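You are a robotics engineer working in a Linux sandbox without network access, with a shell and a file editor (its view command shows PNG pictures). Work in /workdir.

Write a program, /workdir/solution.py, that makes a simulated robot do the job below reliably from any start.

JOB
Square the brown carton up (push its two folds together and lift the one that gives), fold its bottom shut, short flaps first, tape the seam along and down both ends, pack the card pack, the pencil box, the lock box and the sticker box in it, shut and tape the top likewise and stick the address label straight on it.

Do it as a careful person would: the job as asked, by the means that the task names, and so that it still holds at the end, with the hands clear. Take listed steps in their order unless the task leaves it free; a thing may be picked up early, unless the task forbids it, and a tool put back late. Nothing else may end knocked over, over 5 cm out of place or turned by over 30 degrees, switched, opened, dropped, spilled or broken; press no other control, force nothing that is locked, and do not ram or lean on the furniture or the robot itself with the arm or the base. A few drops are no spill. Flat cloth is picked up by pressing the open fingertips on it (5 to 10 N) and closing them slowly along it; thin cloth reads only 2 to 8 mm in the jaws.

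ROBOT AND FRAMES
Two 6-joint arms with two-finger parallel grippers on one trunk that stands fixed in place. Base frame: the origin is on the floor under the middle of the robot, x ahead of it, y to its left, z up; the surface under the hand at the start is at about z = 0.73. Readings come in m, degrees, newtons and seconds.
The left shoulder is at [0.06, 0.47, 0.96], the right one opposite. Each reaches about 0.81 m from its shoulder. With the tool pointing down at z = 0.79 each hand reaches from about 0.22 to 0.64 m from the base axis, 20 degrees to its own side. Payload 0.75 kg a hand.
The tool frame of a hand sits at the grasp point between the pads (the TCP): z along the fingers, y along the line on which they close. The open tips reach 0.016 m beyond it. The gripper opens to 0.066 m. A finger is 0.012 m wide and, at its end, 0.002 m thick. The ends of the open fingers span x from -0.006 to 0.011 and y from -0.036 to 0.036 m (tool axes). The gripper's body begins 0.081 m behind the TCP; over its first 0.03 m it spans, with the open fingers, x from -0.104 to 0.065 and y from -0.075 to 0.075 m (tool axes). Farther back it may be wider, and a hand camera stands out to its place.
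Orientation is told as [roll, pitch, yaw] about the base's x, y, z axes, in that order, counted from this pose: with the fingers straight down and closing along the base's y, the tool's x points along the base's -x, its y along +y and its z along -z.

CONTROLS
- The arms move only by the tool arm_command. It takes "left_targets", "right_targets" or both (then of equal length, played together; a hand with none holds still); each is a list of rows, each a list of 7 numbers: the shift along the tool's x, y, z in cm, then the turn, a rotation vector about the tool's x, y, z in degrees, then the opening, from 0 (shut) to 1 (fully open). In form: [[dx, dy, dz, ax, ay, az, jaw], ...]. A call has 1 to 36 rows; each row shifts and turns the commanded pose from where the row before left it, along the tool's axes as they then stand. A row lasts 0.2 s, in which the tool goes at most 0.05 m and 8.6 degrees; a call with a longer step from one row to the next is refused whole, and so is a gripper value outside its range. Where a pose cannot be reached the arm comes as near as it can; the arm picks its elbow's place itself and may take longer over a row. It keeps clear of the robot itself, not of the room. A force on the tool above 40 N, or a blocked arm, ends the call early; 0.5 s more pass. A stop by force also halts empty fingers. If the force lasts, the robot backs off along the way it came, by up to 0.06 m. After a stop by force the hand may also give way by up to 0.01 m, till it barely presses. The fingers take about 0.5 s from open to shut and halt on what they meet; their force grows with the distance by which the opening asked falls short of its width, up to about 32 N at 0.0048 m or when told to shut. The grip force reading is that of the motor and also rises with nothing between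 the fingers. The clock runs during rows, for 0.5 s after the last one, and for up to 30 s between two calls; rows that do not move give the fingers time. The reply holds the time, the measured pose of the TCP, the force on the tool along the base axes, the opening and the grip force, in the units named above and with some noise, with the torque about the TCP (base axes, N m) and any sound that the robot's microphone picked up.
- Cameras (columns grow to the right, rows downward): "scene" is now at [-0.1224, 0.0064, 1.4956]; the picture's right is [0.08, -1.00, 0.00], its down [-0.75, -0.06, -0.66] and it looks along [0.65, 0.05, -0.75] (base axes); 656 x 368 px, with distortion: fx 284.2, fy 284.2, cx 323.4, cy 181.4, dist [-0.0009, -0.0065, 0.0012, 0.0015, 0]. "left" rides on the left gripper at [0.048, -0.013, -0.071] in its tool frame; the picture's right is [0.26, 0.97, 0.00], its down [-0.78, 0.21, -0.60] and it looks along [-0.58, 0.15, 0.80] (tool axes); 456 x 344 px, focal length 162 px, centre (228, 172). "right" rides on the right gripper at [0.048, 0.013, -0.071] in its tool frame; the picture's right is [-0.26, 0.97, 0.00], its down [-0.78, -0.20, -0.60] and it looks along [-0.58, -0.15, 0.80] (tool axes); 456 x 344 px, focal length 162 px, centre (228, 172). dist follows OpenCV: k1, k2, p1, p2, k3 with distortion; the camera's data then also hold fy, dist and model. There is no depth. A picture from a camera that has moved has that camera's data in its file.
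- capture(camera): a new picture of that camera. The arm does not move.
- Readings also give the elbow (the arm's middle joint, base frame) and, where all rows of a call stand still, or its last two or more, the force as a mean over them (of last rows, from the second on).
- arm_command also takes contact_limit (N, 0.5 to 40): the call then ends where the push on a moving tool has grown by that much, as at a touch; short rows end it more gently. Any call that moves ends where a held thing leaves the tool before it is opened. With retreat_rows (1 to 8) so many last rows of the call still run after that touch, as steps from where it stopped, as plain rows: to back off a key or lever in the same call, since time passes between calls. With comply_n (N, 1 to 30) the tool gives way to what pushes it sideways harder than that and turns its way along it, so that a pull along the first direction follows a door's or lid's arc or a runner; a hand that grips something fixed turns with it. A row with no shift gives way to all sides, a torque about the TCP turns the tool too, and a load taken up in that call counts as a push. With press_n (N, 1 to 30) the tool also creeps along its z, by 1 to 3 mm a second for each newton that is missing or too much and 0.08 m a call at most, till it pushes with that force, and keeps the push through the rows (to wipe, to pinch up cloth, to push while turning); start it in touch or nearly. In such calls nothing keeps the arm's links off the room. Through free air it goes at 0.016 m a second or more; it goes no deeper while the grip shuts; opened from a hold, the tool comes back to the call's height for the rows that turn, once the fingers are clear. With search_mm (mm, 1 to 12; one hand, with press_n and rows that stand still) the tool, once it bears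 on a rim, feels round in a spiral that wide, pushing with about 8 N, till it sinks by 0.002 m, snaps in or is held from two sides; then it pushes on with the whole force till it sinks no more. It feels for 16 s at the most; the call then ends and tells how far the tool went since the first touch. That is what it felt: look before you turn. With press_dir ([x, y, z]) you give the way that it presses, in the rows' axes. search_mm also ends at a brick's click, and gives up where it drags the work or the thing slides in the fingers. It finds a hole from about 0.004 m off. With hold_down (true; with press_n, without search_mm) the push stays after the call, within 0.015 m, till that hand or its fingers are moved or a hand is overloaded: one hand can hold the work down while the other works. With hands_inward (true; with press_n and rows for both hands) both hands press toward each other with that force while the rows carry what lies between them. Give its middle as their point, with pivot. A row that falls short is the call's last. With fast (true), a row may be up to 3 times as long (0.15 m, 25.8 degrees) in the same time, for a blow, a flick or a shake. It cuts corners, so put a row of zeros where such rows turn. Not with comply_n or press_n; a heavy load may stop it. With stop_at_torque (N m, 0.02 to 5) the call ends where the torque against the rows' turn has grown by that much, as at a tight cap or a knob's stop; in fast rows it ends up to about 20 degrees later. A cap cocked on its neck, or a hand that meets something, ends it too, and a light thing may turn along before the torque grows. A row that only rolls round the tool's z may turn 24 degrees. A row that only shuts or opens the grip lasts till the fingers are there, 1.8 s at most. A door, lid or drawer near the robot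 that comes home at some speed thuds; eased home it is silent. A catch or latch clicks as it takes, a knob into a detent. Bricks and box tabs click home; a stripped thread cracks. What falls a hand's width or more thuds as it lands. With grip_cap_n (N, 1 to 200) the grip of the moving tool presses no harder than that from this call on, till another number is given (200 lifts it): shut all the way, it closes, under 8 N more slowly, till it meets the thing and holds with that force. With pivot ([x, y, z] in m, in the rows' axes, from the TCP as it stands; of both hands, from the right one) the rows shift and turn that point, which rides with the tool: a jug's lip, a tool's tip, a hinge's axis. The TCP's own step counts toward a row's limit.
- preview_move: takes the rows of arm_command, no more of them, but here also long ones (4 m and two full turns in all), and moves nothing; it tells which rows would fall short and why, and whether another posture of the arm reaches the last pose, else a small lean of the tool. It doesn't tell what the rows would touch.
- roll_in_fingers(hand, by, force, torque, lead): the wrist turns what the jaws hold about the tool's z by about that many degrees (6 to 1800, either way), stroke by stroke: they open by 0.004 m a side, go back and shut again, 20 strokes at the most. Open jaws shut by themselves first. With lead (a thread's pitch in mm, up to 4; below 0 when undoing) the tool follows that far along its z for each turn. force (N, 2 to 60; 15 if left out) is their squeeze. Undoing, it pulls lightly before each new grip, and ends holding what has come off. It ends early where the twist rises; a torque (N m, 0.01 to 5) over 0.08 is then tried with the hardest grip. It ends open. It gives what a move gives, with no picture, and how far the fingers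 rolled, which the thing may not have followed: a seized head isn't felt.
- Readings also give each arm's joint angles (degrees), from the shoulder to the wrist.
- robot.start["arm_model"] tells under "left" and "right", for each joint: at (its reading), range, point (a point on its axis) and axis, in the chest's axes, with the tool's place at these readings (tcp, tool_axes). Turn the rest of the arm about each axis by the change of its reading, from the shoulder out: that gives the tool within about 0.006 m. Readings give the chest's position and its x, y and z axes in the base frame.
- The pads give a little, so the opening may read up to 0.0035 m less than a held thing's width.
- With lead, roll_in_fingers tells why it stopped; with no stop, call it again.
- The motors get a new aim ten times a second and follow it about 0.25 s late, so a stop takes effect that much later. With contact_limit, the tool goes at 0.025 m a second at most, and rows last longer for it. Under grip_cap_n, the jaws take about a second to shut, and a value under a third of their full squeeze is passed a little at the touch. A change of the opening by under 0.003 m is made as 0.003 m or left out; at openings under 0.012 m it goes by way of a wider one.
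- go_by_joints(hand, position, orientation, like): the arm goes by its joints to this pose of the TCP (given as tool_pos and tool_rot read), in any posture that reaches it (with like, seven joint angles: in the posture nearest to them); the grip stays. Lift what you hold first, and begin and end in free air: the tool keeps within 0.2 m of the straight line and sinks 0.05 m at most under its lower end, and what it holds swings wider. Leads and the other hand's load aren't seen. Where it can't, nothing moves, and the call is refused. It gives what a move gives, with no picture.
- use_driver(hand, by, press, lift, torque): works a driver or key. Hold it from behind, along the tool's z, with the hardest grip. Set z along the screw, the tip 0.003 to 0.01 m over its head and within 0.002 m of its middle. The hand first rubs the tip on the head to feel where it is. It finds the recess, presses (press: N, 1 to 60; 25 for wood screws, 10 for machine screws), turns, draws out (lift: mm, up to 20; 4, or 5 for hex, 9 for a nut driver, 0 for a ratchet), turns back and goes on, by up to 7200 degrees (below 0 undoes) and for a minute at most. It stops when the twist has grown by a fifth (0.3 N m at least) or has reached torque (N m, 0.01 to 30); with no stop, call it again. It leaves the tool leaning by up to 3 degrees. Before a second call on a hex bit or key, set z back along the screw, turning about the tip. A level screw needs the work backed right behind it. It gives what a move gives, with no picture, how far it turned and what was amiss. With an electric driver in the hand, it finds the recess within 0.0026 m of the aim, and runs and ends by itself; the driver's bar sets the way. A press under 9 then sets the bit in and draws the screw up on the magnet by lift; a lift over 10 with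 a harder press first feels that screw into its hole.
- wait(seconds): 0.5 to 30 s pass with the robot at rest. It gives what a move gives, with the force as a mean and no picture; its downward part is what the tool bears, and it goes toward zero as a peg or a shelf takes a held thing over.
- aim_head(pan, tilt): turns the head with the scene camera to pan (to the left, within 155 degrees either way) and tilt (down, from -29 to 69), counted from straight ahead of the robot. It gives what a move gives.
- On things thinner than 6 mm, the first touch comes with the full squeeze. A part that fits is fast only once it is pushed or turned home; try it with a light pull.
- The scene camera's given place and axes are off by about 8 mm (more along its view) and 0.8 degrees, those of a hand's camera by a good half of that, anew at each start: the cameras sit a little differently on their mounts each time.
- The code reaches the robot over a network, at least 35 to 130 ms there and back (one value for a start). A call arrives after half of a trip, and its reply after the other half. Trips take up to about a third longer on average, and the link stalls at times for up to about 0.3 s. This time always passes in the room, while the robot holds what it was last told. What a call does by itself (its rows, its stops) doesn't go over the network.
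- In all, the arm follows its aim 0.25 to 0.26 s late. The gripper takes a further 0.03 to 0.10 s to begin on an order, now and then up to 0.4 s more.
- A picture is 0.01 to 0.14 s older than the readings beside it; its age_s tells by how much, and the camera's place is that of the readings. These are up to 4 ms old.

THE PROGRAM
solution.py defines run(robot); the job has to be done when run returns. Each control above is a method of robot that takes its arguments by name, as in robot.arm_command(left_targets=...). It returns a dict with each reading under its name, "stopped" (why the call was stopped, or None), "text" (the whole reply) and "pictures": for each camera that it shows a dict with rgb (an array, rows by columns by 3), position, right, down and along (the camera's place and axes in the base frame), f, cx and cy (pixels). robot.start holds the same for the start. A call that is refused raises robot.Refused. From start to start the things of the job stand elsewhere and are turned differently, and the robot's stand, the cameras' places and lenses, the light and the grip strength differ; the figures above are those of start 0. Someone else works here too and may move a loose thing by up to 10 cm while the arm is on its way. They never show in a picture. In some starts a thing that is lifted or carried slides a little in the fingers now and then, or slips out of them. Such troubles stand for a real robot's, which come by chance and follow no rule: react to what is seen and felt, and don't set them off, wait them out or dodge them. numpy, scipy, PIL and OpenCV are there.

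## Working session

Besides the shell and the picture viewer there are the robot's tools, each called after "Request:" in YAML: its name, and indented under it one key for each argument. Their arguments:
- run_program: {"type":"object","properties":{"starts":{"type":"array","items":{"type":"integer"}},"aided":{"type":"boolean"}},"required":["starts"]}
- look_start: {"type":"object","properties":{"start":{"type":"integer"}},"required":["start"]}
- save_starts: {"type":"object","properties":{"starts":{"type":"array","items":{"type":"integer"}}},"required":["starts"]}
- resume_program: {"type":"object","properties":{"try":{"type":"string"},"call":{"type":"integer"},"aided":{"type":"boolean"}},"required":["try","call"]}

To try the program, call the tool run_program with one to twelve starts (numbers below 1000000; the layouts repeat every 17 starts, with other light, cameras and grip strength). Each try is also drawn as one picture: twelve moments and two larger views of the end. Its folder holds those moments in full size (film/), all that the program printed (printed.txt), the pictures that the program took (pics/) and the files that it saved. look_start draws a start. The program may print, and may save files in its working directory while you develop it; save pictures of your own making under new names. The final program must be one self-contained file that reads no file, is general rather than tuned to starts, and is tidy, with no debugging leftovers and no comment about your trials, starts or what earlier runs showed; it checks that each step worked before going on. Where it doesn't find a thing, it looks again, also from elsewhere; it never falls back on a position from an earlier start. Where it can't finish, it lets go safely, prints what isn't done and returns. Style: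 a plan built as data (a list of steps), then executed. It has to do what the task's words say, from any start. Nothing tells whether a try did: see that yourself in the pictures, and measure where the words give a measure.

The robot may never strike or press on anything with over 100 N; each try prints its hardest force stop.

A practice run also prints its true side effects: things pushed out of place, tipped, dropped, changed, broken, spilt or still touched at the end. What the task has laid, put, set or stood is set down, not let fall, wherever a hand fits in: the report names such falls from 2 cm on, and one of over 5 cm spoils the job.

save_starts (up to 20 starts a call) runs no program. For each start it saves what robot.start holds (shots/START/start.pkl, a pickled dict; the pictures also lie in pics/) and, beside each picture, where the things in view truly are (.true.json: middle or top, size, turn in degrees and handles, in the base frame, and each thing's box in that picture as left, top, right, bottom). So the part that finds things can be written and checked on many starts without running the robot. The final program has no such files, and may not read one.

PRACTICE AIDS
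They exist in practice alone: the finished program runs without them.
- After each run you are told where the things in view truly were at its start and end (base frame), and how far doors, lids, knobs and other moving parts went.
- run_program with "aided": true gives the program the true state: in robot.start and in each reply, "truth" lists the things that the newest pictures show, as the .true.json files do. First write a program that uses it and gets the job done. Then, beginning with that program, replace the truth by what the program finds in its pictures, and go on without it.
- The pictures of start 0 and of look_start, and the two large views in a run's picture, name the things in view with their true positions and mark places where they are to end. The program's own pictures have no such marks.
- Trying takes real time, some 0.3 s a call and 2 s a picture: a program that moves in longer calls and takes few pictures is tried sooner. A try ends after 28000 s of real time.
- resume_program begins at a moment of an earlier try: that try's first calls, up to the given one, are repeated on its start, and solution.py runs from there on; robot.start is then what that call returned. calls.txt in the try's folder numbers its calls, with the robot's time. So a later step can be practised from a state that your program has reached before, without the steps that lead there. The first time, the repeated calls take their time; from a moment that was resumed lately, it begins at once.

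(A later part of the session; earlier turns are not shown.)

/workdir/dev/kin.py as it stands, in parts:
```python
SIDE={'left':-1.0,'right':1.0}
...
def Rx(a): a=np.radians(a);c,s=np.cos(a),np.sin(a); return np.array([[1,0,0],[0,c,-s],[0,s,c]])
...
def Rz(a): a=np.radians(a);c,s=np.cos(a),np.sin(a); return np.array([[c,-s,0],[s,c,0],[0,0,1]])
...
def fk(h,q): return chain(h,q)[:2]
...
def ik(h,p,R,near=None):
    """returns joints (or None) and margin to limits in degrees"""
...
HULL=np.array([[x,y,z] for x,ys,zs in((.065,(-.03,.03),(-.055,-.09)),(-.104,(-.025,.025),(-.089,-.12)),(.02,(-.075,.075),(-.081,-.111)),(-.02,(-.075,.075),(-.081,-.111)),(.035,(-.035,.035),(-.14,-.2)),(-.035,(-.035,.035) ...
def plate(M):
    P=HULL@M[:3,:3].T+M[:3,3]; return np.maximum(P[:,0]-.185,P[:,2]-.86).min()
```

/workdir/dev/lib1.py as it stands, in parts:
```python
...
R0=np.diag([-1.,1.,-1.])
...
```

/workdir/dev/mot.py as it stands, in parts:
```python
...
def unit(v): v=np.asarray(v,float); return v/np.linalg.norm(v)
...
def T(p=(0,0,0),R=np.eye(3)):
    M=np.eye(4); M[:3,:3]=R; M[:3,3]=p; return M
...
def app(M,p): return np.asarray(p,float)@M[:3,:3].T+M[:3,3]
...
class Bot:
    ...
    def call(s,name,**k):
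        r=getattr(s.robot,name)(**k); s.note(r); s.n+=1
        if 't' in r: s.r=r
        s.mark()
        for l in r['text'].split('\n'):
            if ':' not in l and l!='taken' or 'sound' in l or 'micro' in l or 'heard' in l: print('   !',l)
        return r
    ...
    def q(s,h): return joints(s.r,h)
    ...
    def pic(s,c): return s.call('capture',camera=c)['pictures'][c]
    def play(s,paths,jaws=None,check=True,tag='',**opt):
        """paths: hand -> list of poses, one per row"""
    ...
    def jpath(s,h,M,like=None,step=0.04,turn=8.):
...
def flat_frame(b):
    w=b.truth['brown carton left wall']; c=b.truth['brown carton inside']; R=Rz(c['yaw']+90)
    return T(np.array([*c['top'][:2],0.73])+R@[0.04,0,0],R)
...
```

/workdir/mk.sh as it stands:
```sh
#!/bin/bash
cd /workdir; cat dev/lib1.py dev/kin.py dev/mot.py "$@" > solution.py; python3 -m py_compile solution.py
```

View /workdir/runs/070_start12/film.png

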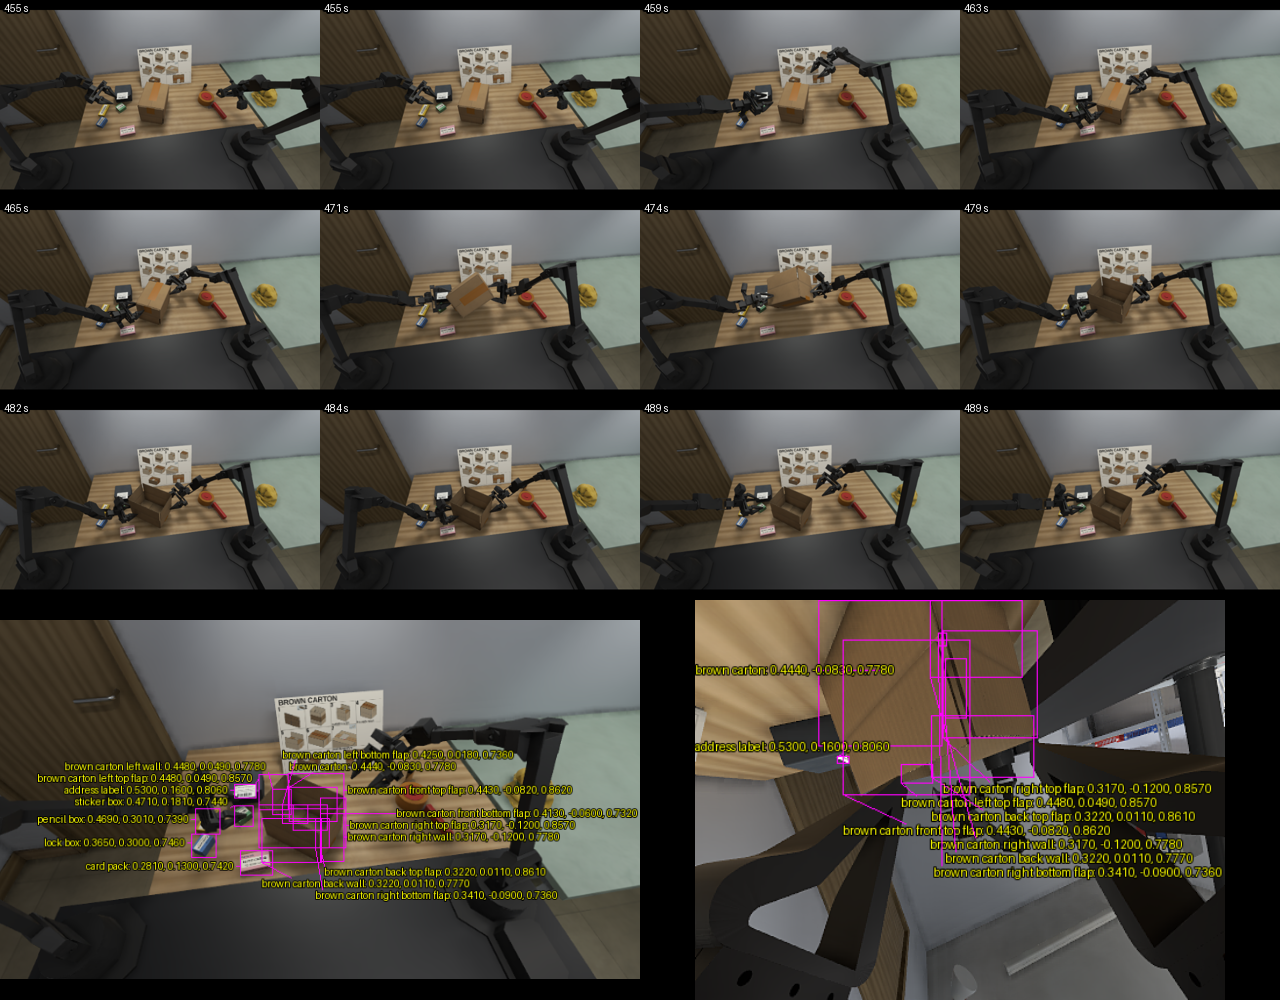

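```bash
cd /workdir
cat dev/an_cam.py dev/vis0.py dev/layouts.py; python3 dev/layouts.py | head -40; cat shots/0/pics/000_left.json; python3 - <<'EOF'
import pickle
s=pickle.load(open('/workdir/shots/0/start.pkl','rb'))
print(s.keys()); print(s['arm_model']); print({k:v for k,v in s['pictures']['left'].items() if k!='rgb'})
EOF
```

```text
import json,pickle,numpy as np,sys
sys.path.insert(0,'dev')
from lib1 import *
from scipy.optimize import least_squares
np.set_printoptions(precision=1,suppress=True,linewidth=170)
def corners(t):
    c=np.array(t['centre']);s=np.array(t['size'])/2;R=Rot.from_euler('z',t['yaw'],degrees=True).as_matrix()
    return np.array([c+R@(s*[i,j,k]) for i in(-1,1) for j in(-1,1) for k in(-1,1)])
for cam in ['scene','left','right']:
  for s in range(17):
    st=pickle.load(open(f'shots/{s}/start.pkl','rb'));p=st['pictures'][cam]
    T=json.load(open(f'shots/{s}/pics/000_{cam}.true.json'))['things']
    T=[t for t in T if 'box' in t and 'size' in t and t['name'] in('card pack','pencil box','lock box','sticker box','address label','brown carton')]
    H,W=p['rgb'].shape[:2]
    Rc=np.array([p['right'],p['down'],p['along']]).T
    def res(x,prior=True):
        R=Rot.from_rotvec(x[3:],degrees=True).as_matrix()@Rc; o=p['position']+x[:3]/1000; out=[]
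        for t in T:
            q=(corners(t)-o)@R
            uv=cv2.projectPoints(q,np.zeros(3),np.zeros(3),np.array([[p['f'],0,p['cx']],[0,p.get('fy',p['f']),p['cy']],[0,0,1]]),np.array(p.get('dist',np.zeros(5)),float))[0][:,0]
            b=[uv[:,0].min(),uv[:,1].min(),uv[:,0].max(),uv[:,1].max()]
            for k in range(4):
                if 0<t['box'][k]<[W,H][k%2]: out.append(b[k]-t['box'][k])
        return np.r_[out,x[:3]/30,x[3:]/10]
    if len(T)<3: continue
    r=least_squares(res,np.zeros(6),loss='soft_l1')
    if cam=='scene': print(cam,s,len(T),r.x[:3],r.x[3:],'rms',np.sqrt(np.mean(r.fun**2)).round(2),'before',np.sqrt(np.mean(res(np.zeros(6))**2)).round(1),p['dist'])
    else:
        pt,Rt=pose(st,cam)
        dR=Rot.from_rotvec(r.x[3:],degrees=True).as_matrix()
        tcp=(p['position']+r.x[:3]/1000+dR@(pt-p['position'])-pt)*1000
        print(cam,s,len(T),'dcam',r.x[:3],'rot',r.x[3:],'dtcp',tcp,'rms',np.sqrt(np.mean(r.fun**2)).round(2),'waist',st[cam+'_joint angles'][0], (Rt.T@(p['position']-pt)*1000))
import json,numpy as np,cv2
from PIL import Image
def loadpic(path):
    p=json.load(open(path.replace('.png','.json')))
    for k in('position','right','down','along'): p[k]=np.array(p[k])
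    p['rgb']=np.array(Image.open(path).convert('RGB')); return p
def proj(p,X):
    X=np.asarray(X,float); q=(X-p['position'])@np.array([p['right'],p['down'],p['along']]).T
    x,y=q[...,0]/q[...,2],q[...,1]/q[...,2]
    if 'dist' in p:
        k1,k2,p1,p2,k3=p['dist']; r2=x*x+y*y; g=1+k1*r2+k2*r2**2+k3*r2**3
        x,y=x*g+2*p1*x*y+p2*(r2+2*x*x),y*g+p1*(r2+2*y*y)+2*p2*x*y
    return np.stack([p['f']*x+p['cx'],p.get('fy',p['f'])*y+p['cy']],-1)
def ortho(p,o,ex,ey,ur,vr,res=0.0005,grid=0.02):
    u=np.arange(ur[0],ur[1],res);v=np.arange(vr[1],vr[0],-res);U,V=np.meshgrid(u,v)
    uv=proj(p,np.array(o)+U[...,None]*np.array(ex)+V[...,None]*np.array(ey)).astype(np.float32)
    im=cv2.remap(p['rgb'],uv[...,0]-.5,uv[...,1]-.5,cv2.INTER_CUBIC)
    if grid:
        for a in np.arange(np.ceil(ur[0]/grid),ur[1]/grid):
            for b in np.arange(np.ceil(vr[0]/grid),vr[1]/grid):
                c=(int((a*grid-ur[0])/res),int((vr[1]-b*grid)/res)); cv2.circle(im,c,1 if (a%5 or b%5) else 3,(0,255,255),-1)
    return im
import json,numpy as np,cv2,sys
sys.path.insert(0,'/workdir')
from PIL import Image
def truth(n):
    tr={}
    for c in('right','left','scene'):
        for t in json.load(open(f'/workdir/shots/{n}/pics/000_{c}.true.json'))['things']: tr[t['name']]=t
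    return tr
if __name__=='__main__':
  ims=[]
  for n in range(17):
    tr=truth(n); im=np.full((260,400,3),255,np.uint8); S=300
    P=lambda x,y:(int(200-y*S),int(270-x*S))
    for x in np.arange(0,1,.1): cv2.line(im,P(x,-.7),P(x,.7),(225,225,225))
    for y in np.arange(-.6,.7,.1): cv2.line(im,P(0,y),P(1,y),(225,225,225) if abs(y)>.01 else (170,170,170))
    cv2.line(im,P(.17,-.7),P(.17,.7),(0,0,0)); cv2.line(im,P(.5,-.7),P(.5,.7),(170,170,170))
    def rect(c,s,yaw,col,off=(0,0)):
        a=np.radians(yaw); R=np.array([[np.cos(a),-np.sin(a)],[np.sin(a),np.cos(a)]])
        q=[np.array(c[:2])+R@(np.array([i*s[0]/2,j*s[1]/2])+off) for i,j in((1,1),(1,-1),(-1,-1),(-1,1))]
        cv2.polylines(im,[np.array([P(*p) for p in q])],True,col,1,cv2.LINE_AA)
    for k,col in{'card pack':(255,0,200),'pencil box':(200,160,0),'lock box':(0,0,255),'sticker box':(0,160,0),'label feeder':(0,0,0),'address label':(120,120,120),'carton leaflet':(90,90,90),'red tape gun':(255,0,0)}.items():
        if k in tr: rect(tr[k]['centre'],tr[k]['size'],tr[k]['yaw'],col)
    if 'red tape gun' in tr: cv2.circle(im,P(*tr['red tape gun']['handles'][0][:2]),3,(255,0,0),-1)
    c=tr['brown carton inside']; rect(c['top'],(.36,.244),c['yaw'],(150,90,30),(.075,.04))
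    cv2.putText(im,str(n),(5,20),0,.7,(0,0,0)); ims.append(im)
    f=lambda k:(tr[k]['centre'][:2],tr[k]['yaw']) if k in tr else None
    print(n,'feeder',f('label feeder'),'leaflet',f('carton leaflet'),'gun',f('red tape gun'),'carton',c['top'][:2],c['yaw'])
  ims+=[ims[0]*0]*3
  Image.fromarray(np.vstack([np.hstack(ims[i:i+4]) for i in range(0,20,4)])).save('/workdir/v/a.png')
0 feeder ([0.481, 0.194], -79.0) leaflet ([0.728, -0.15], -93.0) gun None carton [0.407, 0.0] -134.0
1 feeder None leaflet None gun None carton [0.45, -0.191] -76.0
2 feeder ([0.598, 0.048], -96.0) leaflet None gun None carton [0.292, -0.221] -84.0
3 feeder ([0.56, 0.107], -72.0) leaflet ([0.695, -0.272], -94.0) gun None carton [0.321, -0.129] -107.0
4 feeder ([0.583, 0.11], -90.0) leaflet None gun None carton [0.347, -0.125] -90.0
5 feeder ([0.633, 0.06], -90.0) leaflet None gun None carton [0.397, -0.175] -90.0
6 feeder ([0.647, 0.138], -60.0) leaflet ([0.744, -0.262], -97.0) gun None carton [0.474, -0.18] -103.0
7 feeder None leaflet None gun ([0.456, -0.626], 10.0) carton [0.397, -0.225] -90.0
8 feeder ([0.683, 0.11], -90.0) leaflet None gun None carton [0.447, -0.125] -90.0
9 feeder ([0.578, 0.081], -101.0) leaflet None gun None carton [0.373, -0.123] -111.0
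10 feeder ([0.585, 0.154], -81.0) leaflet None gun None carton [0.278, -0.132] -70.0
11 feeder ([0.604, 0.193], -93.0) leaflet None gun None carton [0.286, -0.066] -88.0
12 feeder ([0.583, 0.16], -90.0) leaflet None gun None carton [0.347, -0.075] -90.0
13 feeder ([0.576, 0.034], -66.0) leaflet None gun ([0.474, -0.565], 24.0) carton [0.306, -0.185] -77.0
14 feeder None leaflet None gun None carton [0.447, -0.075] -90.0
15 feeder ([0.583, 0.01], -90.0) leaflet None gun ([0.406, -0.626], 10.0) carton [0.404, -0.254] -99.0
16 feeder ([0.598, 0.093], -104.0) leaflet None gun None carton [0.376, -0.096] -102.0
{"position": [0.3388, 0.2597, 1.1374], "right": [-0.2536, 0.9672, 0.0145], "down": [0.7869, 0.1976, 0.5845], "along": [0.5625, 0.1596, -0.8112], "f": 161.8, "cx": 228.0, "cy": 172.0, "age_s": 0.087}dict_keys(['stopped', 'text', 't', 'left_tool_pos', 'left_tool_rot', 'left_ft_force', 'left_moment', 'left_finger_gap', 'left_grip_force', 'left_joint angles', 'left_elbow', 'right_tool_pos', 'right_tool_rot', 'right_ft_force', 'right_moment', 'right_finger_gap', 'right_grip_force', 'right_joint angles', 'right_elbow', 'chest position', 'chest axes', 'head pan, tilt', 'pictures', 'arm_model'])
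{'left': {'at': [31.29, 4.8, 0.0, 82.93, 0.03, 93.54, 31.15], 'range': [[-175.0, 175.0], [-104.0, 70.0], [0.0, 0.0], [2.0, 178.0], [-175.0, 175.0], [-105.0, 126.0], [-175.0, 175.0]], 'point': [[0.06, 0.47, -0.048], [0.06, 0.47, 0.0], [0.06, 0.47, 0.0], [0.1322, 0.4261, 0.294], [0.303, 0.3224, 0.3019], [0.3883, 0.2705, 0.3059], [0.3863, 0.2716, 0.2011]], 'axis': [[0.0, 0.0, -1.0], [0.5193, 0.8546, 0.0], [0.0, 0.0, 0.0], [0.5193, 0.8546, 0.0], [-0.8539, 0.5189, -0.0397], [0.5193, 0.8546, -0.0005], [0.0192, -0.0111, 0.9998]], 'slides': [False, False, False, False, False, False, False], 'tcp': [0.3846, 0.2727, 0.1062], 'tool_axes': [[-0.9998, 0.0016, 0.0184], [0.0018, 0.9999, 0.0111], [-0.0184, 0.0111, -0.9998]]}, 'right': {'at': [57.59, 43.93, 0.0, 37.96, 0.09, 99.51, 57.04], 'range': [[-175.0, 175.0], [-104.0, 70.0], [0.0, 0.0], [2.0, 178.0], [-175.0, 175.0], [-105.0, 126.0], [-175.0, 175.0]], 'point': [[0.06, -0.47, -0.0481], [0.06, -0.47, 0.0], [0.06, -0.47, 0.0], [0.1946, -0.2581, 0.1747], [0.3007, -0.0909, 0.2029], [0.3538, -0.0074, 0.217], [0.3523, -0.0094, 0.1123]], 'axis': [[0.0, 0.0, 1.0], [-0.8442, 0.536, 0.0], [0.0, 0.0, 0.0], [-0.8442, 0.536, 0.0], [0.5307, 0.8358, 0.141], [-0.8443, 0.5359, 0.0015], [-0.0144, -0.0199, -0.9997]], 'slides': [False, False, False, False, False, False, False], 'tcp': [0.351, -0.0113, 0.0174], 'tool_axes': [[-0.9999, -0.0089, 0.0138], [-0.0092, 0.9998, -0.0197], [-0.0136, -0.0199, -0.9997]]}}
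{'position': array([0.3388, 0.2597, 1.1374]), 'right': array([-0.2536,  0.9672,  0.0145]), 'down': array([0.7869, 0.1976, 0.5845]), 'along': array([ 0.5625,  0.1596, -0.8112]), 'f': 161.8, 'cx': 228.0, 'cy': 172.0, 'age_s': 0.087}
```

```bash
cd /workdir && cat > dev/e41.py <<'EOF'
def body(b):
    rng=np.random.default_rng(1); c=flat_frame(b); mid=app(c,[0,-.075,0])
    def sample(h,q0):
        s=SIDE[h]
        for _ in range(20000):
            p=np.array([rng.uniform(.25,.55),(.1 if s<0 else -.17)-s*rng.uniform(0,.15),rng.uniform(.84,1.0)])
            tgt=(mid+[.42,.2,.73])/2+rng.normal(size=3)*[.03,.03,0] if s<0 else mid*.7+np.array([.42,.2,.73])*.3
            a=unit(tgt-p); r=unit(np.cross(Z,a)); C=np.array([r,np.cross(a,r),a]).T
            Ct=np.array([unit([-.26*s,.97,0]),unit([-.78,-.2*s,-.6]),unit([-.58,-.15*s,.8])]).T; u,_,v=np.linalg.svd(Ct); Ct=u@v
            R=C@Rz(rng.uniform(0,360))@Rx(rng.uniform(-30,-10))@Ct.T; M=T(p,R); q,m=ik(h,p,R)
            if m<8 or q[4]<15 or q[3]*1<-60: continue
            P=[T(*fk(h,q0+(q-q0)*f)) for f in np.linspace(0,1,20)]
            if np.abs(q-q0).max()>150: continue
            if all(app(N,np.vstack([HULL,[0,0,.02]]))[:,2].min()>.815 and plate(N)>.01 and (app(N,np.vstack([HULL,[0,0,.02]]))[:,1]+.035).__mul__(-s).min()>.01 and N[0,3]<.58 for N in P[3:]): return M,q
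        raise Exception('none')
    b.call('aim_head',pan=-8,tilt=52)
    b.play({'left':b.jpath('left',T([.35,.27,.98],R0)),'right':b.jpath('right',T([.35,-.3,.98],R0))}); b.pic('scene')
    for k in range(14):
        M={h:sample(h,b.q(h))[0] for h in SIDE}
        b.play({h:b.jpath(h,M[h]) for h in SIDE},check=False); b.pic('left'); b.pic('right')
        if k%4==0: b.pic('scene')
EOF
./mk.sh dev/e41.py; python3 dev/fake.py 7 | tail -8
```

```text
#37 38s  r at 260,-291,966 err 0,-0,-0 F 0,1,0 gap 65.9 q 54,-29,140,-22,48,-15
#40 44s  l at 458,125,844 err 0,-0,-0 F -1,1,1 gap 65.9 q 24,42,83,58,65,-108
#40 44s  r at 417,-245,908 err 0,-0,-0 F 0,1,0 gap 65.9 q 15,8,129,86,39,59
#43 49s  l at 396,156,940 err 0,-0,-0 F -1,1,1 gap 65.9 q 41,10,104,8,44,-67
#43 49s  r at 494,-309,946 err 0,-0,-0 F 0,1,0 gap 65.9 q 10,36,65,26,99,-63
#47 54s  l at 382,195,901 err 0,-0,-0 F -1,1,1 gap 65.9 q 19,16,135,111,55,1
#47 54s  r at 366,-262,880 err 0,-0,-0 F 0,1,0 gap 65.9 q 21,5,127,41,39,-50
real 0                                                                                                                                                                                                                                                                                                                                                                                                                                                                                                                                                                                                                                                                                                                                                                                                                                                                                                                                                                                                                                                                                                                                                                                                                                                                                                                                                                                                                                                    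                                                                                                                                                                                                                                                                                                                                                                                                                     
```

Request:
run_program:
  starts: [4,12,9,16,21,29]
  aided: true

```text
start 4: the program ran to its end; ended at 59 s after 49 calls; force stops 0; side effects: none; picture: runs/071_start4/film.png
truly, at the start (base frame, m): card pack middle [0.268, 0.144, 0.742], turned -98.0 degrees; brown carton inside top [0.347, -0.125, 0.808], turned -90.0 degrees; pencil box middle [0.395, 0.068, 0.739], turned -7.0 degrees; lock box middle [0.321, 0.248, 0.746], turned 62.0 degrees; sticker box middle [0.466, 0.265, 0.744], turned -93.0 degrees; address label middle [0.53, 0.11, 0.806], turned -90.0 degrees; brown carton left bottom flap middle [0.307, -0.095, 0.738], turned to 0.0 degrees (shut 90.0, open 0.0); brown carton left wall middle [0.387, -0.095, 0.738], turned to 2.0 degrees (shut 90.0, open 0.0); brown carton front bottom flap middle [0.303, -0.125, 0.732], turned to 0.0 degrees (shut 90.0, open 0.0); brown carton left top flap middle [0.467, -0.095, 0.738], turned to 0.0 degrees (shut 90.0, open 0.0); brown carton front top flap middle [0.471, -0.125, 0.732], turned to 0.0 degrees (shut 90.0, open 0.0); brown carton back bottom flap middle [0.303, -0.275, 0.741], turned to 0.0 degrees (shut 90.0, open 0.0); brown carton back wall middle [0.387, -0.275, 0.741], turned to 178.0 degrees (shut 90.0, open 0.0); brown carton back top flap middle [0.471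, -0.275, 0.741], turned to 0.0 degrees (shut 90.0, open 0.0); label feeder middle [0.583, 0.11, 0.767], turned -90.0 degrees
truly, at the end (base frame, m): brown carton middle [0.387, -0.125, 0.732], turned -90.0 degrees; card pack middle [0.268, 0.144, 0.742], turned -98.0 degrees; brown carton inside top [0.347, -0.125, 0.808], turned -90.0 degrees; pencil box middle [0.395, 0.068, 0.739], turned -7.0 degrees; lock box middle [0.321, 0.248, 0.746], turned 62.0 degrees; sticker box middle [0.466, 0.265, 0.744], turned -93.0 degrees; address label middle [0.53, 0.11, 0.806], turned -90.0 degrees; brown carton back top flap middle [0.471, -0.275, 0.741], turned to 0.0 degrees (shut 90.0, open 0.0); brown carton back wall middle [0.387, -0.275, 0.741], turned to 178.0 degrees (shut 90.0, open 0.0); brown carton front top flap middle [0.471, -0.125, 0.732], turned to 0.0 degrees (shut 90.0, open 0.0); brown carton left top flap middle [0.467, -0.095, 0.738], turned to 0.0 degrees (shut 90.0, open 0.0); brown carton left wall middle [0.387, -0.095, 0.738], turned to 2.0 degrees (shut 90.0, open 0.0); brown carton back bottom flap middle [0.303, -0.275, 0.741], turned to 0.0 degrees (shut 90.0, open 0.0); brown carton front bottom flap middle [0.303, -0.125, 0.732], turned to 0.0 degrees (shut 90.0, open 0.0); brown carton left bottom flap middle [0.307, -0.095, 0.738], turned to 0.0 degrees (shut 90.0, open 0.0); carton leaflet middle [0.756, -0.24, 0.863], turned -90.0 degrees
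truly, parts that move: brown carton left bottom flap turns from 90 (shut) to 0 (open) degrees: 0 at the start, 0 to 0 on the way, 0 at the end; brown carton left wall turns from 90 (shut) to 0 (open) degrees: 2 at the start, 2 to 2 on the way, 2 at the end; brown carton front bottom flap turns from 90 (shut) to 0 (open) degrees: 0 at the start, 0 to 0 on the way, 0 at the end; brown carton left top flap turns from 90 (shut) to 0 (open) degrees: 0 at the start, 0 to 0 on the way, 0 at the end; brown carton front top flap turns from 90 (shut) to 0 (open) degrees: 0 at the start, 0 to 0 on the way, 0 at the end; brown carton back bottom flap turns from 90 (shut) to 0 (open) degrees: 0 at the start, 0 to 0 on the way, 0 at the end; brown carton back wall turns from 90 (shut) to 0 (open) degrees: 178 at the start, 178 to 178 on the way, 178 at the end; brown carton back top flap turns from 90 (shut) to 0 (open) degrees: 0 at the start, 0 to 0 on the way, 0 at the end
  r at 475,-218,862 err -1,3,1 F -9,-2,2 gap 66.1 q 12,52,65,53,98,2
#37 42s  l at 280,193,939 err 2,-2,0 F 4,-3,-1 gap 66.1 q 44,-11,132,25,33,-12
#37 42s  r at 457,-194,836 err -0,0,-8 F 7,3,-2 gap 66.1 q 25,43,72,25,80,-95
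#40 48s  l at 440,236,897 err -4,-6,1 F -5,1,1 gap 66.1 q 11,19,119,82,53,105
#40 48s  r at 416,-241,905 err -1,4,-3 F 4,1,-4 gap 66.1 q 8,21,122,85,65,46
#43 53s  l at 391,222,853 err 3,-4,4 F 1,1,2 gap 66.1 q 17,22,137,117,53,89
#43 53s  r at 312,-193,991 err -1,-2,-7 F 0,0,-4 gap 66.1 q 47,-3,108,2,63,-20
#47 59s  l at 328,144,963 err -2,2,-9 F -0,0,-2 gap 66.1 q 44,-1,116,22,38,21
#47 59s  r at 437,-197,880 err -1,2,2 F -5,-1,1 gap 66.1 q 15,34,95,61,74,36
real 72

start 12: the program ran to its end; ended at 58 s after 49 calls; force stops 0; side effects: none; picture: runs/071_start12/film.png
truly, at the start (base frame, m): card pack middle [0.282, 0.125, 0.742], turned -87.0 degrees; brown carton inside top [0.347, -0.075, 0.808], turned -90.0 degrees; pencil box middle [0.469, 0.301, 0.739], turned 163.0 degrees; lock box middle [0.365, 0.3, 0.746], turned 152.0 degrees; sticker box middle [0.468, 0.176, 0.744], turned 128.0 degrees; address label middle [0.53, 0.16, 0.806], turned -90.0 degrees; brown carton left bottom flap middle [0.307, -0.045, 0.738], turned to 0.0 degrees (shut 90.0, open 0.0); brown carton front bottom flap middle [0.303, -0.075, 0.732], turned to 0.0 degrees (shut 90.0, open 0.0); brown carton left wall middle [0.387, -0.045, 0.738], turned to 2.0 degrees (shut 90.0, open 0.0); brown carton back bottom flap middle [0.303, -0.225, 0.741], turned to 0.0 degrees (shut 90.0, open 0.0); brown carton back wall middle [0.387, -0.225, 0.741], turned to 178.0 degrees (shut 90.0, open 0.0); brown carton left top flap middle [0.467, -0.045, 0.738], turned to 0.0 degrees (shut 90.0, open 0.0); brown carton front top flap middle [0.471, -0.075, 0.732], turned to 0.0 degrees (shut 90.0, open 0.0); label feeder middle [0.583, 0.16, 0.767], turned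 -90.0 degrees; brown carton back top flap middle [0.471, -0.225, 0.741], turned to 0.0 degrees (shut 90.0, open 0.0)
truly, at the end (base frame, m): brown carton middle [0.387, -0.075, 0.732], turned -90.0 degrees; card pack middle [0.282, 0.125, 0.742], turned -87.0 degrees; brown carton inside top [0.347, -0.075, 0.808], turned -90.0 degrees; pencil box middle [0.469, 0.301, 0.739], turned 163.0 degrees; lock box middle [0.365, 0.3, 0.746], turned 152.0 degrees; sticker box middle [0.468, 0.176, 0.744], turned 128.0 degrees; address label middle [0.53, 0.16, 0.806], turned -90.0 degrees; brown carton back wall middle [0.387, -0.225, 0.741], turned to 178.0 degrees (shut 90.0, open 0.0); label feeder middle [0.583, 0.16, 0.767], turned -90.0 degrees; brown carton back top flap middle [0.471, -0.225, 0.741], turned to 0.0 degrees (shut 90.0, open 0.0); brown carton back bottom flap middle [0.303, -0.225, 0.741], turned to 0.0 degrees (shut 90.0, open 0.0); brown carton front top flap middle [0.471, -0.075, 0.732], turned to 0.0 degrees (shut 90.0, open 0.0); brown carton left wall middle [0.387, -0.045, 0.738], turned to 2.0 degrees (shut 90.0, open 0.0); brown carton front bottom flap middle [0.303, -0.075, 0.732], turned to 0.0 degrees (shut 90.0, open 0.0); brown carton left top flap middle [0.467, -0.045, 0.738], turned to 0.0 degrees (shut 90.0, open 0.0); brown carton left bottom flap middle [0.307, -0.045, 0.738], turned to 0.0 degrees (shut 90.0, open 0.0)
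truly, parts that move: brown carton left bottom flap turns from 90 (shut) to 0 (open) degrees: 0 at the start, 0 to 0 on the way, 0 at the end; brown carton front bottom flap turns from 90 (shut) to 0 (open) degrees: 0 at the start, 0 to 0 on the way, 0 at the end; brown carton left wall turns from 90 (shut) to 0 (open) degrees: 2 at the start, 2 to 2 on the way, 2 at the end; brown carton back bottom flap turns from 90 (shut) to 0 (open) degrees: 0 at the start, 0 to 0 on the way, 0 at the end; brown carton back wall turns from 90 (shut) to 0 (open) degrees: 178 at the start, 178 to 178 on the way, 178 at the end; brown carton left top flap turns from 90 (shut) to 0 (open) degrees: 0 at the start, 0 to 0 on the way, 0 at the end; brown carton front top flap turns from 90 (shut) to 0 (open) degrees: 0 at the start, 0 to 0 on the way, 0 at the end; brown carton back top flap turns from 90 (shut) to 0 (open) degrees: 0 at the start, 0 to 0 on the way, 0 at the end
r at 367,-254,937 err 2,0,-3 F 6,0,-1 gap 65.9 q 12,9,118,54,67,-29
#37 43s  l at 394,159,931 err -2,3,-9 F -1,0,-4 gap 65.9 q 44,17,94,-2,61,-61
#37 43s  r at 491,-307,944 err -3,1,-3 F -9,-0,-0 gap 65.9 q 6,39,66,38,102,-68
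#40 49s  l at 382,192,900 err -0,-3,-1 F 4,-1,-3 gap 65.9 q 23,11,131,98,42,18
#40 49s  r at 367,-262,879 err 1,0,-1 F 5,1,-1 gap 65.9 q 12,12,124,57,55,-92
#43 54s  l at 440,160,999 err -1,2,1 F -4,4,-1 gap 65.9 q 24,16,91,45,64,88
#43 54s  r at 461,-202,892 err -2,0,0 F -6,-3,1 gap 65.9 q 12,36,90,63,78,52
#47 58s  l at 466,227,849 err -2,-3,1 F -8,1,2 gap 65.9 q 12,55,64,51,102,-33
#47 58s  r at 405,-209,899 err 1,0,-4 F 4,1,-2 gap 65.9 q 16,18,117,71,55,53
real 72

start 9: the program ran to its end; ended at 55 s after 49 calls; force stops 0; side effects: none; picture: runs/071_start9/film.png
truly, at the start (base frame, m): brown carton middle [0.41, -0.137, 0.732], turned -111.0 degrees; card pack middle [0.446, 0.098, 0.742], turned 72.0 degrees; brown carton inside top [0.373, -0.123, 0.808], turned -111.0 degrees; pencil box middle [0.336, 0.124, 0.739], turned 105.0 degrees; lock box middle [0.489, 0.228, 0.746], turned 178.0 degrees; sticker box middle [0.289, 0.298, 0.744], turned -57.0 degrees; address label middle [0.526, 0.091, 0.806], turned -101.0 degrees; brown carton left bottom flap middle [0.346, -0.08, 0.738], turned to 0.0 degrees (shut 90.0, open 0.0); brown carton front bottom flap middle [0.332, -0.107, 0.732], turned to 0.0 degrees (shut 90.0, open 0.0); brown carton left wall middle [0.421, -0.109, 0.738], turned to 2.0 degrees (shut 90.0, open 0.0); brown carton back bottom flap middle [0.279, -0.247, 0.741], turned to 0.0 degrees (shut 90.0, open 0.0); brown carton left top flap middle [0.496, -0.137, 0.738], turned to 0.0 degrees (shut 90.0, open 0.0); brown carton back wall middle [0.357, -0.277, 0.741], turned to 178.0 degrees (shut 90.0, open 0.0); brown carton front top flap middle [0.489, -0.167, 0.732], turned to 0.0 degrees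 (shut 90.0, open 0.0); brown carton back top flap middle [0.436, -0.307, 0.741], turned to 0.0 degrees (shut 90.0, open 0.0); label feeder middle [0.578, 0.081, 0.767], turned -101.0 degrees
truly, at the end (base frame, m): card pack middle [0.446, 0.098, 0.742], turned 72.0 degrees; brown carton inside top [0.373, -0.123, 0.808], turned -111.0 degrees; pencil box middle [0.336, 0.124, 0.739], turned 105.0 degrees; lock box middle [0.489, 0.228, 0.746], turned 178.0 degrees; sticker box middle [0.289, 0.298, 0.744], turned -57.0 degrees; address label middle [0.526, 0.091, 0.806], turned -101.0 degrees; brown carton back wall middle [0.357, -0.277, 0.741], turned to 178.0 degrees (shut 90.0, open 0.0); brown carton back bottom flap middle [0.279, -0.247, 0.741], turned to 0.0 degrees (shut 90.0, open 0.0); brown carton back top flap middle [0.436, -0.307, 0.741], turned to 0.0 degrees (shut 90.0, open 0.0); brown carton left wall middle [0.421, -0.109, 0.738], turned to 2.0 degrees (shut 90.0, open 0.0); brown carton front bottom flap middle [0.332, -0.107, 0.732], turned to 0.0 degrees (shut 90.0, open 0.0); brown carton left bottom flap middle [0.346, -0.08, 0.738], turned to 0.0 degrees (shut 90.0, open 0.0); brown carton front top flap middle [0.489, -0.167, 0.732], turned to 0.0 degrees (shut 90.0, open 0.0); brown carton left top flap middle [0.496, -0.137, 0.738], turned to 0.0 degrees (shut 90.0, open 0.0); label feeder middle [0.578, 0.081, 0.767], turned -101.0 degrees; carton leaflet middle [0.726, -0.279, 0.863], turned -91.0 degrees
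truly, parts that move: brown carton left bottom flap turns from 90 (shut) to 0 (open) degrees: 0 at the start, 0 to 0 on the way, 0 at the end; brown carton front bottom flap turns from 90 (shut) to 0 (open) degrees: 0 at the start, 0 to 0 on the way, 0 at the end; brown carton left wall turns from 90 (shut) to 0 (open) degrees: 2 at the start, 2 to 2 on the way, 2 at the end; brown carton back bottom flap turns from 90 (shut) to 0 (open) degrees: 0 at the start, 0 to 0 on the way, 0 at the end; brown carton left top flap turns from 90 (shut) to 0 (open) degrees: 0 at the start, 0 to 0 on the way, 0 at the end; brown carton back wall turns from 90 (shut) to 0 (open) degrees: 178 at the start, 178 to 178 on the way, 178 at the end; brown carton front top flap turns from 90 (shut) to 0 (open) degrees: 0 at the start, 0 to 0 on the way, 0 at the end; brown carton back top flap turns from 90 (shut) to 0 (open) degrees: 0 at the start, 0 to 0 on the way, 0 at the end
38s  r at 476,-218,863 err -0,3,1 F -8,-1,1 gap 65.9 q 13,53,64,52,99,2
#37 42s  l at 279,194,938 err 2,-1,-1 F 4,-4,1 gap 65.9 q 44,-11,132,25,33,-13
#37 42s  r at 458,-194,836 err 1,1,-8 F 8,4,-3 gap 65.9 q 25,43,71,23,80,-96
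#40 48s  l at 440,240,898 err -4,-2,2 F -4,1,2 gap 65.9 q 10,19,119,81,54,104
#40 48s  r at 418,-240,906 err 1,4,-2 F 5,2,-3 gap 65.9 q 8,21,121,84,65,47
#43 52s  l at 491,234,947 err -3,-4,1 F -9,1,0 gap 65.9 q 10,41,67,52,97,10
#43 52s  r at 453,-200,898 err 0,0,1 F -6,-2,1 gap 65.9 q 15,33,90,55,76,57
#47 55s  l at 289,244,951 err 2,-0,-0 F 4,-1,-1 gap 65.9 q 17,-8,137,62,58,-43
#47 55s  r at 373,-216,969 err 2,-1,-1 F 5,1,-1 gap 65.9 q 22,-0,118,48,51,68
real 71

start 16: the program ran to its end; ended at 54 s after 49 calls; force stops 0; side effects: none; picture: runs/071_start16/film.png
truly, at the start (base frame, m): brown carton middle [0.415, -0.104, 0.732], turned -102.0 degrees; card pack middle [0.267, 0.075, 0.742], turned -86.0 degrees; brown carton inside top [0.376, -0.096, 0.808], turned -102.0 degrees; pencil box middle [0.305, 0.257, 0.739], turned 88.0 degrees; lock box middle [0.425, 0.158, 0.746], turned 114.0 degrees; sticker box middle [0.502, 0.262, 0.744], turned -9.0 degrees; address label middle [0.546, 0.105, 0.806], turned -104.0 degrees; brown carton left wall middle [0.421, -0.075, 0.738], turned to 2.0 degrees (shut 90.0, open 0.0); brown carton left bottom flap middle [0.342, -0.059, 0.738], turned to 0.0 degrees (shut 90.0, open 0.0); brown carton front bottom flap middle [0.333, -0.087, 0.732], turned to 0.0 degrees (shut 90.0, open 0.0); brown carton left top flap middle [0.499, -0.091, 0.738], turned to 0.0 degrees (shut 90.0, open 0.0); brown carton front top flap middle [0.497, -0.121, 0.732], turned to 0.0 degrees (shut 90.0, open 0.0); brown carton back wall middle [0.385, -0.251, 0.741], turned to 178.0 degrees (shut 90.0, open 0.0); brown carton back bottom flap middle [0.303, -0.234, 0.741], turned to 0.0 degrees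 (shut 90.0, open 0.0); brown carton back top flap middle [0.467, -0.268, 0.741], turned to 0.0 degrees (shut 90.0, open 0.0); label feeder middle [0.598, 0.093, 0.767], turned -104.0 degrees
truly, at the end (base frame, m): brown carton middle [0.415, -0.104, 0.732], turned -102.0 degrees; card pack middle [0.267, 0.075, 0.742], turned -86.0 degrees; brown carton inside top [0.376, -0.096, 0.808], turned -102.0 degrees; pencil box middle [0.305, 0.257, 0.739], turned 88.0 degrees; lock box middle [0.425, 0.158, 0.746], turned 114.0 degrees; sticker box middle [0.502, 0.262, 0.744], turned -9.0 degrees; address label middle [0.546, 0.105, 0.806], turned -104.0 degrees; brown carton front top flap middle [0.497, -0.121, 0.732], turned to 0.0 degrees (shut 90.0, open 0.0); brown carton left top flap middle [0.499, -0.091, 0.738], turned to 0.0 degrees (shut 90.0, open 0.0); brown carton back top flap middle [0.467, -0.268, 0.741], turned to 0.0 degrees (shut 90.0, open 0.0); label feeder middle [0.598, 0.093, 0.767], turned -104.0 degrees; brown carton left wall middle [0.421, -0.075, 0.738], turned to 2.0 degrees (shut 90.0, open 0.0); brown carton back wall middle [0.385, -0.251, 0.741], turned to 178.0 degrees (shut 90.0, open 0.0); brown carton front bottom flap middle [0.333, -0.087, 0.732], turned to 0.0 degrees (shut 90.0, open 0.0); brown carton left bottom flap middle [0.342, -0.059, 0.738], turned to 0.0 degrees (shut 90.0, open 0.0); brown carton back bottom flap middle [0.303, -0.234, 0.741], turned to 0.0 degrees (shut 90.0, open 0.0)
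truly, parts that move: brown carton left wall turns from 90 (shut) to 0 (open) degrees: 2 at the start, 2 to 2 on the way, 2 at the end; brown carton left bottom flap turns from 90 (shut) to 0 (open) degrees: 0 at the start, 0 to 0 on the way, 0 at the end; brown carton front bottom flap turns from 90 (shut) to 0 (open) degrees: 0 at the start, 0 to 0 on the way, 0 at the end; brown carton left top flap turns from 90 (shut) to 0 (open) degrees: 0 at the start, 0 to 0 on the way, 0 at the end; brown carton front top flap turns from 90 (shut) to 0 (open) degrees: 0 at the start, 0 to 0 on the way, 0 at the end; brown carton back wall turns from 90 (shut) to 0 (open) degrees: 178 at the start, 178 to 178 on the way, 178 at the end; brown carton back bottom flap turns from 90 (shut) to 0 (open) degrees: 0 at the start, 0 to 0 on the way, 0 at the end; brown carton back top flap turns from 90 (shut) to 0 (open) degrees: 0 at the start, 0 to 0 on the way, 0 at the end
t 430,-174,872 err -3,1,2 F -4,-2,1 gap 66.0 q 22,22,113,76,44,94
#37 41s  l at 454,227,985 err 2,1,-6 F 5,-2,0 gap 66.0 q 21,10,96,30,59,-133
#37 41s  r at 331,-208,886 err 2,1,-0 F 5,2,-1 gap 66.0 q 31,4,127,44,38,-48
#40 44s  l at 276,133,903 err 2,1,-3 F 2,-5,-0 gap 66.0 q 61,5,117,-12,40,0
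#40 44s  r at 269,-188,990 err 0,-4,-4 F 2,0,-2 gap 66.0 q 69,-13,126,-38,50,-50
#43 49s  l at 290,157,894 err 0,-1,-0 F 2,-3,-3 gap 66.0 q 43,2,145,131,29,-25
#43 49s  r at 258,-289,967 err -2,2,1 F 2,2,2 gap 66.0 q 45,-34,145,-6,36,-49
#47 54s  l at 455,122,847 err -3,-2,3 F -6,2,2 gap 66.0 q 26,44,74,46,73,-104
#47 54s  r at 475,-178,868 err -1,2,2 F -5,-2,1 gap 66.0 q 21,58,46,42,105,-23
real 66

start 21: the program ran to its end; ended at 57 s after 49 calls; force stops 0; side effects: none; picture: runs/071_start21/film.png
truly, at the start (base frame, m): brown carton middle [0.387, -0.125, 0.732], turned -90.0 degrees; card pack middle [0.268, 0.144, 0.742], turned -98.0 degrees; brown carton inside top [0.347, -0.125, 0.808], turned -90.0 degrees; pencil box middle [0.395, 0.068, 0.739], turned -7.0 degrees; lock box middle [0.321, 0.248, 0.746], turned 62.0 degrees; sticker box middle [0.466, 0.265, 0.744], turned -93.0 degrees; address label middle [0.53, 0.11, 0.806], turned -90.0 degrees; brown carton left wall middle [0.387, -0.095, 0.738], turned to 2.0 degrees (shut 90.0, open 0.0); brown carton back wall middle [0.387, -0.275, 0.741], turned to 178.0 degrees (shut 90.0, open 0.0); brown carton front bottom flap middle [0.303, -0.125, 0.732], turned to 0.0 degrees (shut 90.0, open 0.0); brown carton left bottom flap middle [0.307, -0.095, 0.738], turned to 0.0 degrees (shut 90.0, open 0.0); brown carton back bottom flap middle [0.303, -0.275, 0.741], turned to 0.0 degrees (shut 90.0, open 0.0); brown carton front top flap middle [0.471, -0.125, 0.732], turned to 0.0 degrees (shut 90.0, open 0.0); brown carton left top flap middle [0.467, -0.095, 0.738], turned to 0.0 degrees (shut 90.0, open 0.0); brown carton back top flap middle [0.471, -0.275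, 0.741], turned to 0.0 degrees (shut 90.0, open 0.0); label feeder middle [0.583, 0.11, 0.767], turned -90.0 degrees
truly, at the end (base frame, m): brown carton middle [0.387, -0.125, 0.732], turned -90.0 degrees; card pack middle [0.268, 0.144, 0.742], turned -98.0 degrees; brown carton inside top [0.347, -0.125, 0.808], turned -90.0 degrees; pencil box middle [0.395, 0.068, 0.739], turned -7.0 degrees; lock box middle [0.321, 0.248, 0.746], turned 62.0 degrees; sticker box middle [0.466, 0.265, 0.744], turned -93.0 degrees; address label middle [0.53, 0.11, 0.806], turned -90.0 degrees; brown carton back top flap middle [0.471, -0.275, 0.741], turned to 0.0 degrees (shut 90.0, open 0.0); brown carton back wall middle [0.387, -0.275, 0.741], turned to 178.0 degrees (shut 90.0, open 0.0); brown carton front top flap middle [0.471, -0.125, 0.732], turned to 0.0 degrees (shut 90.0, open 0.0); brown carton left top flap middle [0.467, -0.095, 0.738], turned to 0.0 degrees (shut 90.0, open 0.0); brown carton left wall middle [0.387, -0.095, 0.738], turned to 2.0 degrees (shut 90.0, open 0.0); brown carton back bottom flap middle [0.303, -0.275, 0.741], turned to 0.0 degrees (shut 90.0, open 0.0); brown carton front bottom flap middle [0.303, -0.125, 0.732], turned to 0.0 degrees (shut 90.0, open 0.0); brown carton left bottom flap middle [0.307, -0.095, 0.738], turned to 0.0 degrees (shut 90.0, open 0.0); carton leaflet middle [0.756, -0.24, 0.863], turned -90.0 degrees
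truly, parts that move: brown carton left wall turns from 90 (shut) to 0 (open) degrees: 2 at the start, 2 to 2 on the way, 2 at the end; brown carton back wall turns from 90 (shut) to 0 (open) degrees: 178 at the start, 178 to 178 on the way, 178 at the end; brown carton front bottom flap turns from 90 (shut) to 0 (open) degrees: 0 at the start, 0 to 0 on the way, 0 at the end; brown carton left bottom flap turns from 90 (shut) to 0 (open) degrees: 0 at the start, 0 to 0 on the way, 0 at the end; brown carton back bottom flap turns from 90 (shut) to 0 (open) degrees: 0 at the start, 0 to 0 on the way, 0 at the end; brown carton front top flap turns from 90 (shut) to 0 (open) degrees: 0 at the start, 0 to 0 on the way, 0 at the end; brown carton left top flap turns from 90 (shut) to 0 (open) degrees: 0 at the start, 0 to 0 on the way, 0 at the end; brown carton back top flap turns from 90 (shut) to 0 (open) degrees: 0 at the start, 0 to 0 on the way, 0 at the end
6s  r at 476,-220,864 err 0,0,3 F -8,-2,2 gap 66.0 q 12,52,65,53,98,3
#37 40s  l at 280,194,939 err 3,-1,1 F 4,-3,-0 gap 66.0 q 44,-11,132,24,33,-11
#37 40s  r at 458,-196,836 err 0,-1,-8 F 8,4,-3 gap 66.0 q 25,43,72,24,79,-96
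#40 46s  l at 441,238,896 err -2,-4,1 F -5,0,1 gap 66.0 q 11,19,119,82,53,105
#40 46s  r at 417,-242,905 err 0,3,-3 F 5,1,-3 gap 66.0 q 7,21,122,85,65,46
#43 51s  l at 392,224,854 err 4,-2,5 F 1,1,2 gap 66.0 q 16,21,137,117,53,89
#43 51s  r at 313,-194,991 err -1,-3,-7 F 1,0,-2 gap 66.0 q 47,-3,108,2,63,-20
#47 57s  l at 329,144,964 err -1,2,-8 F 0,-1,-3 gap 66.0 q 44,-1,116,22,38,21
#47 57s  r at 437,-199,881 err -1,0,2 F -6,-1,1 gap 66.0 q 14,34,95,61,74,37
real 72

start 29: the program ran to its end; ended at 54 s after 49 calls; force stops 0; side effects: none; picture: runs/071_start29/film.png
truly, at the start (base frame, m): brown carton middle [0.387, -0.075, 0.732], turned -90.0 degrees; card pack middle [0.282, 0.125, 0.742], turned -87.0 degrees; brown carton inside top [0.347, -0.075, 0.808], turned -90.0 degrees; pencil box middle [0.469, 0.301, 0.739], turned 163.0 degrees; lock box middle [0.365, 0.3, 0.746], turned 152.0 degrees; sticker box middle [0.468, 0.176, 0.744], turned 128.0 degrees; address label middle [0.53, 0.16, 0.806], turned -90.0 degrees; brown carton front bottom flap middle [0.303, -0.075, 0.732], turned to 0.0 degrees (shut 90.0, open 0.0); brown carton left bottom flap middle [0.307, -0.045, 0.738], turned to 0.0 degrees (shut 90.0, open 0.0); brown carton left wall middle [0.387, -0.045, 0.738], turned to 2.0 degrees (shut 90.0, open 0.0); brown carton back bottom flap middle [0.303, -0.225, 0.741], turned to 0.0 degrees (shut 90.0, open 0.0); brown carton back wall middle [0.387, -0.225, 0.741], turned to 178.0 degrees (shut 90.0, open 0.0); brown carton left top flap middle [0.467, -0.045, 0.738], turned to 0.0 degrees (shut 90.0, open 0.0); brown carton front top flap middle [0.471, -0.075, 0.732], turned to 0.0 degrees (shut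 90.0, open 0.0); brown carton back top flap middle [0.471, -0.225, 0.741], turned to 0.0 degrees (shut 90.0, open 0.0); label feeder middle [0.583, 0.16, 0.767], turned -90.0 degrees
truly, at the end (base frame, m): brown carton middle [0.387, -0.075, 0.732], turned -90.0 degrees; card pack middle [0.282, 0.125, 0.742], turned -87.0 degrees; brown carton inside top [0.347, -0.075, 0.808], turned -90.0 degrees; pencil box middle [0.469, 0.301, 0.739], turned 163.0 degrees; lock box middle [0.365, 0.3, 0.746], turned 152.0 degrees; sticker box middle [0.468, 0.176, 0.744], turned 128.0 degrees; address label middle [0.53, 0.16, 0.806], turned -90.0 degrees; label feeder middle [0.583, 0.16, 0.767], turned -90.0 degrees; brown carton back wall middle [0.387, -0.225, 0.741], turned to 178.0 degrees (shut 90.0, open 0.0); brown carton back top flap middle [0.471, -0.225, 0.741], turned to 0.0 degrees (shut 90.0, open 0.0); brown carton back bottom flap middle [0.303, -0.225, 0.741], turned to 0.0 degrees (shut 90.0, open 0.0); brown carton front top flap middle [0.471, -0.075, 0.732], turned to 0.0 degrees (shut 90.0, open 0.0); brown carton left wall middle [0.387, -0.045, 0.738], turned to 2.0 degrees (shut 90.0, open 0.0); brown carton front bottom flap middle [0.303, -0.075, 0.732], turned to 0.0 degrees (shut 90.0, open 0.0); brown carton left top flap middle [0.467, -0.045, 0.738], turned to 0.0 degrees (shut 90.0, open 0.0); brown carton left bottom flap middle [0.307, -0.045, 0.738], turned to 0.0 degrees (shut 90.0, open 0.0)
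truly, parts that move: brown carton front bottom flap turns from 90 (shut) to 0 (open) degrees: 0 at the start, 0 to 0 on the way, 0 at the end; brown carton left bottom flap turns from 90 (shut) to 0 (open) degrees: 0 at the start, 0 to 0 on the way, 0 at the end; brown carton left wall turns from 90 (shut) to 0 (open) degrees: 2 at the start, 2 to 2 on the way, 2 at the end; brown carton back bottom flap turns from 90 (shut) to 0 (open) degrees: 0 at the start, 0 to 0 on the way, 0 at the end; brown carton back wall turns from 90 (shut) to 0 (open) degrees: 178 at the start, 178 to 178 on the way, 178 at the end; brown carton left top flap turns from 90 (shut) to 0 (open) degrees: 0 at the start, 0 to 0 on the way, 0 at the end; brown carton front top flap turns from 90 (shut) to 0 (open) degrees: 0 at the start, 0 to 0 on the way, 0 at the end; brown carton back top flap turns from 90 (shut) to 0 (open) degrees: 0 at the start, 0 to 0 on the way, 0 at the end
t 369,-255,937 err 3,-1,-2 F 6,1,-2 gap 65.9 q 12,9,117,54,67,-29
#37 40s  l at 394,160,930 err -1,4,-10 F 0,-0,-5 gap 65.9 q 44,16,94,-2,60,-61
#37 40s  r at 492,-307,946 err -2,2,-1 F -9,-0,-1 gap 65.9 q 5,39,66,38,102,-68
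#40 46s  l at 381,191,900 err -0,-4,-1 F 4,-2,-3 gap 65.9 q 23,11,131,98,42,18
#40 46s  r at 368,-260,879 err 2,2,-1 F 4,1,-1 gap 65.9 q 13,13,124,57,55,-91
#43 50s  l at 440,160,999 err -1,3,1 F -6,3,-2 gap 65.9 q 24,16,91,45,64,87
#43 50s  r at 461,-201,893 err -2,2,2 F -6,-2,2 gap 65.9 q 13,37,89,63,78,53
#47 54s  l at 466,228,850 err -2,-3,2 F -9,2,2 gap 65.9 q 12,55,64,51,102,-33
#47 54s  r at 405,-210,901 err 1,-1,-1 F 4,1,-2 gap 65.9 q 16,17,117,71,55,53
real 71
```

```bash
cd /workdir; ls runs | tail -7; for d in $(ls -d runs/* | tail -6); do tail -1 $d/printed.txt | cut -c1-30; ls -l --time-style=full-iso $d/printed.txt; done
```

```text
070_start12
071_start12
071_start16
071_start21
071_start29
071_start4
071_start9
real 72                       
-rw-r--r-- 1 agent agent 4136 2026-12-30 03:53:37.121900617 +0000 runs/071_start12/printed.txt
real 66                       
-rw-r--r-- 1 agent agent 4125 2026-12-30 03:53:31.050714726 +0000 runs/071_start16/printed.txt
real 72                       
-rw-r--r-- 1 agent agent 4116 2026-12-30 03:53:59.938442545 +0000 runs/071_start21/printed.txt
real 71                       
-rw-r--r-- 1 agent agent 4134 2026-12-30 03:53:36.348890896 +0000 runs/071_start29/printed.txt
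real 72                       
-rw-r--r-- 1 agent agent 4116 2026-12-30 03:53:37.128557532 +0000 runs/071_start4/printed.txt
real 71                       
-rw-r--r-- 1 agent agent 4121 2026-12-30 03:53:57.711972123 +0000 runs/071_start9/printed.txt
```

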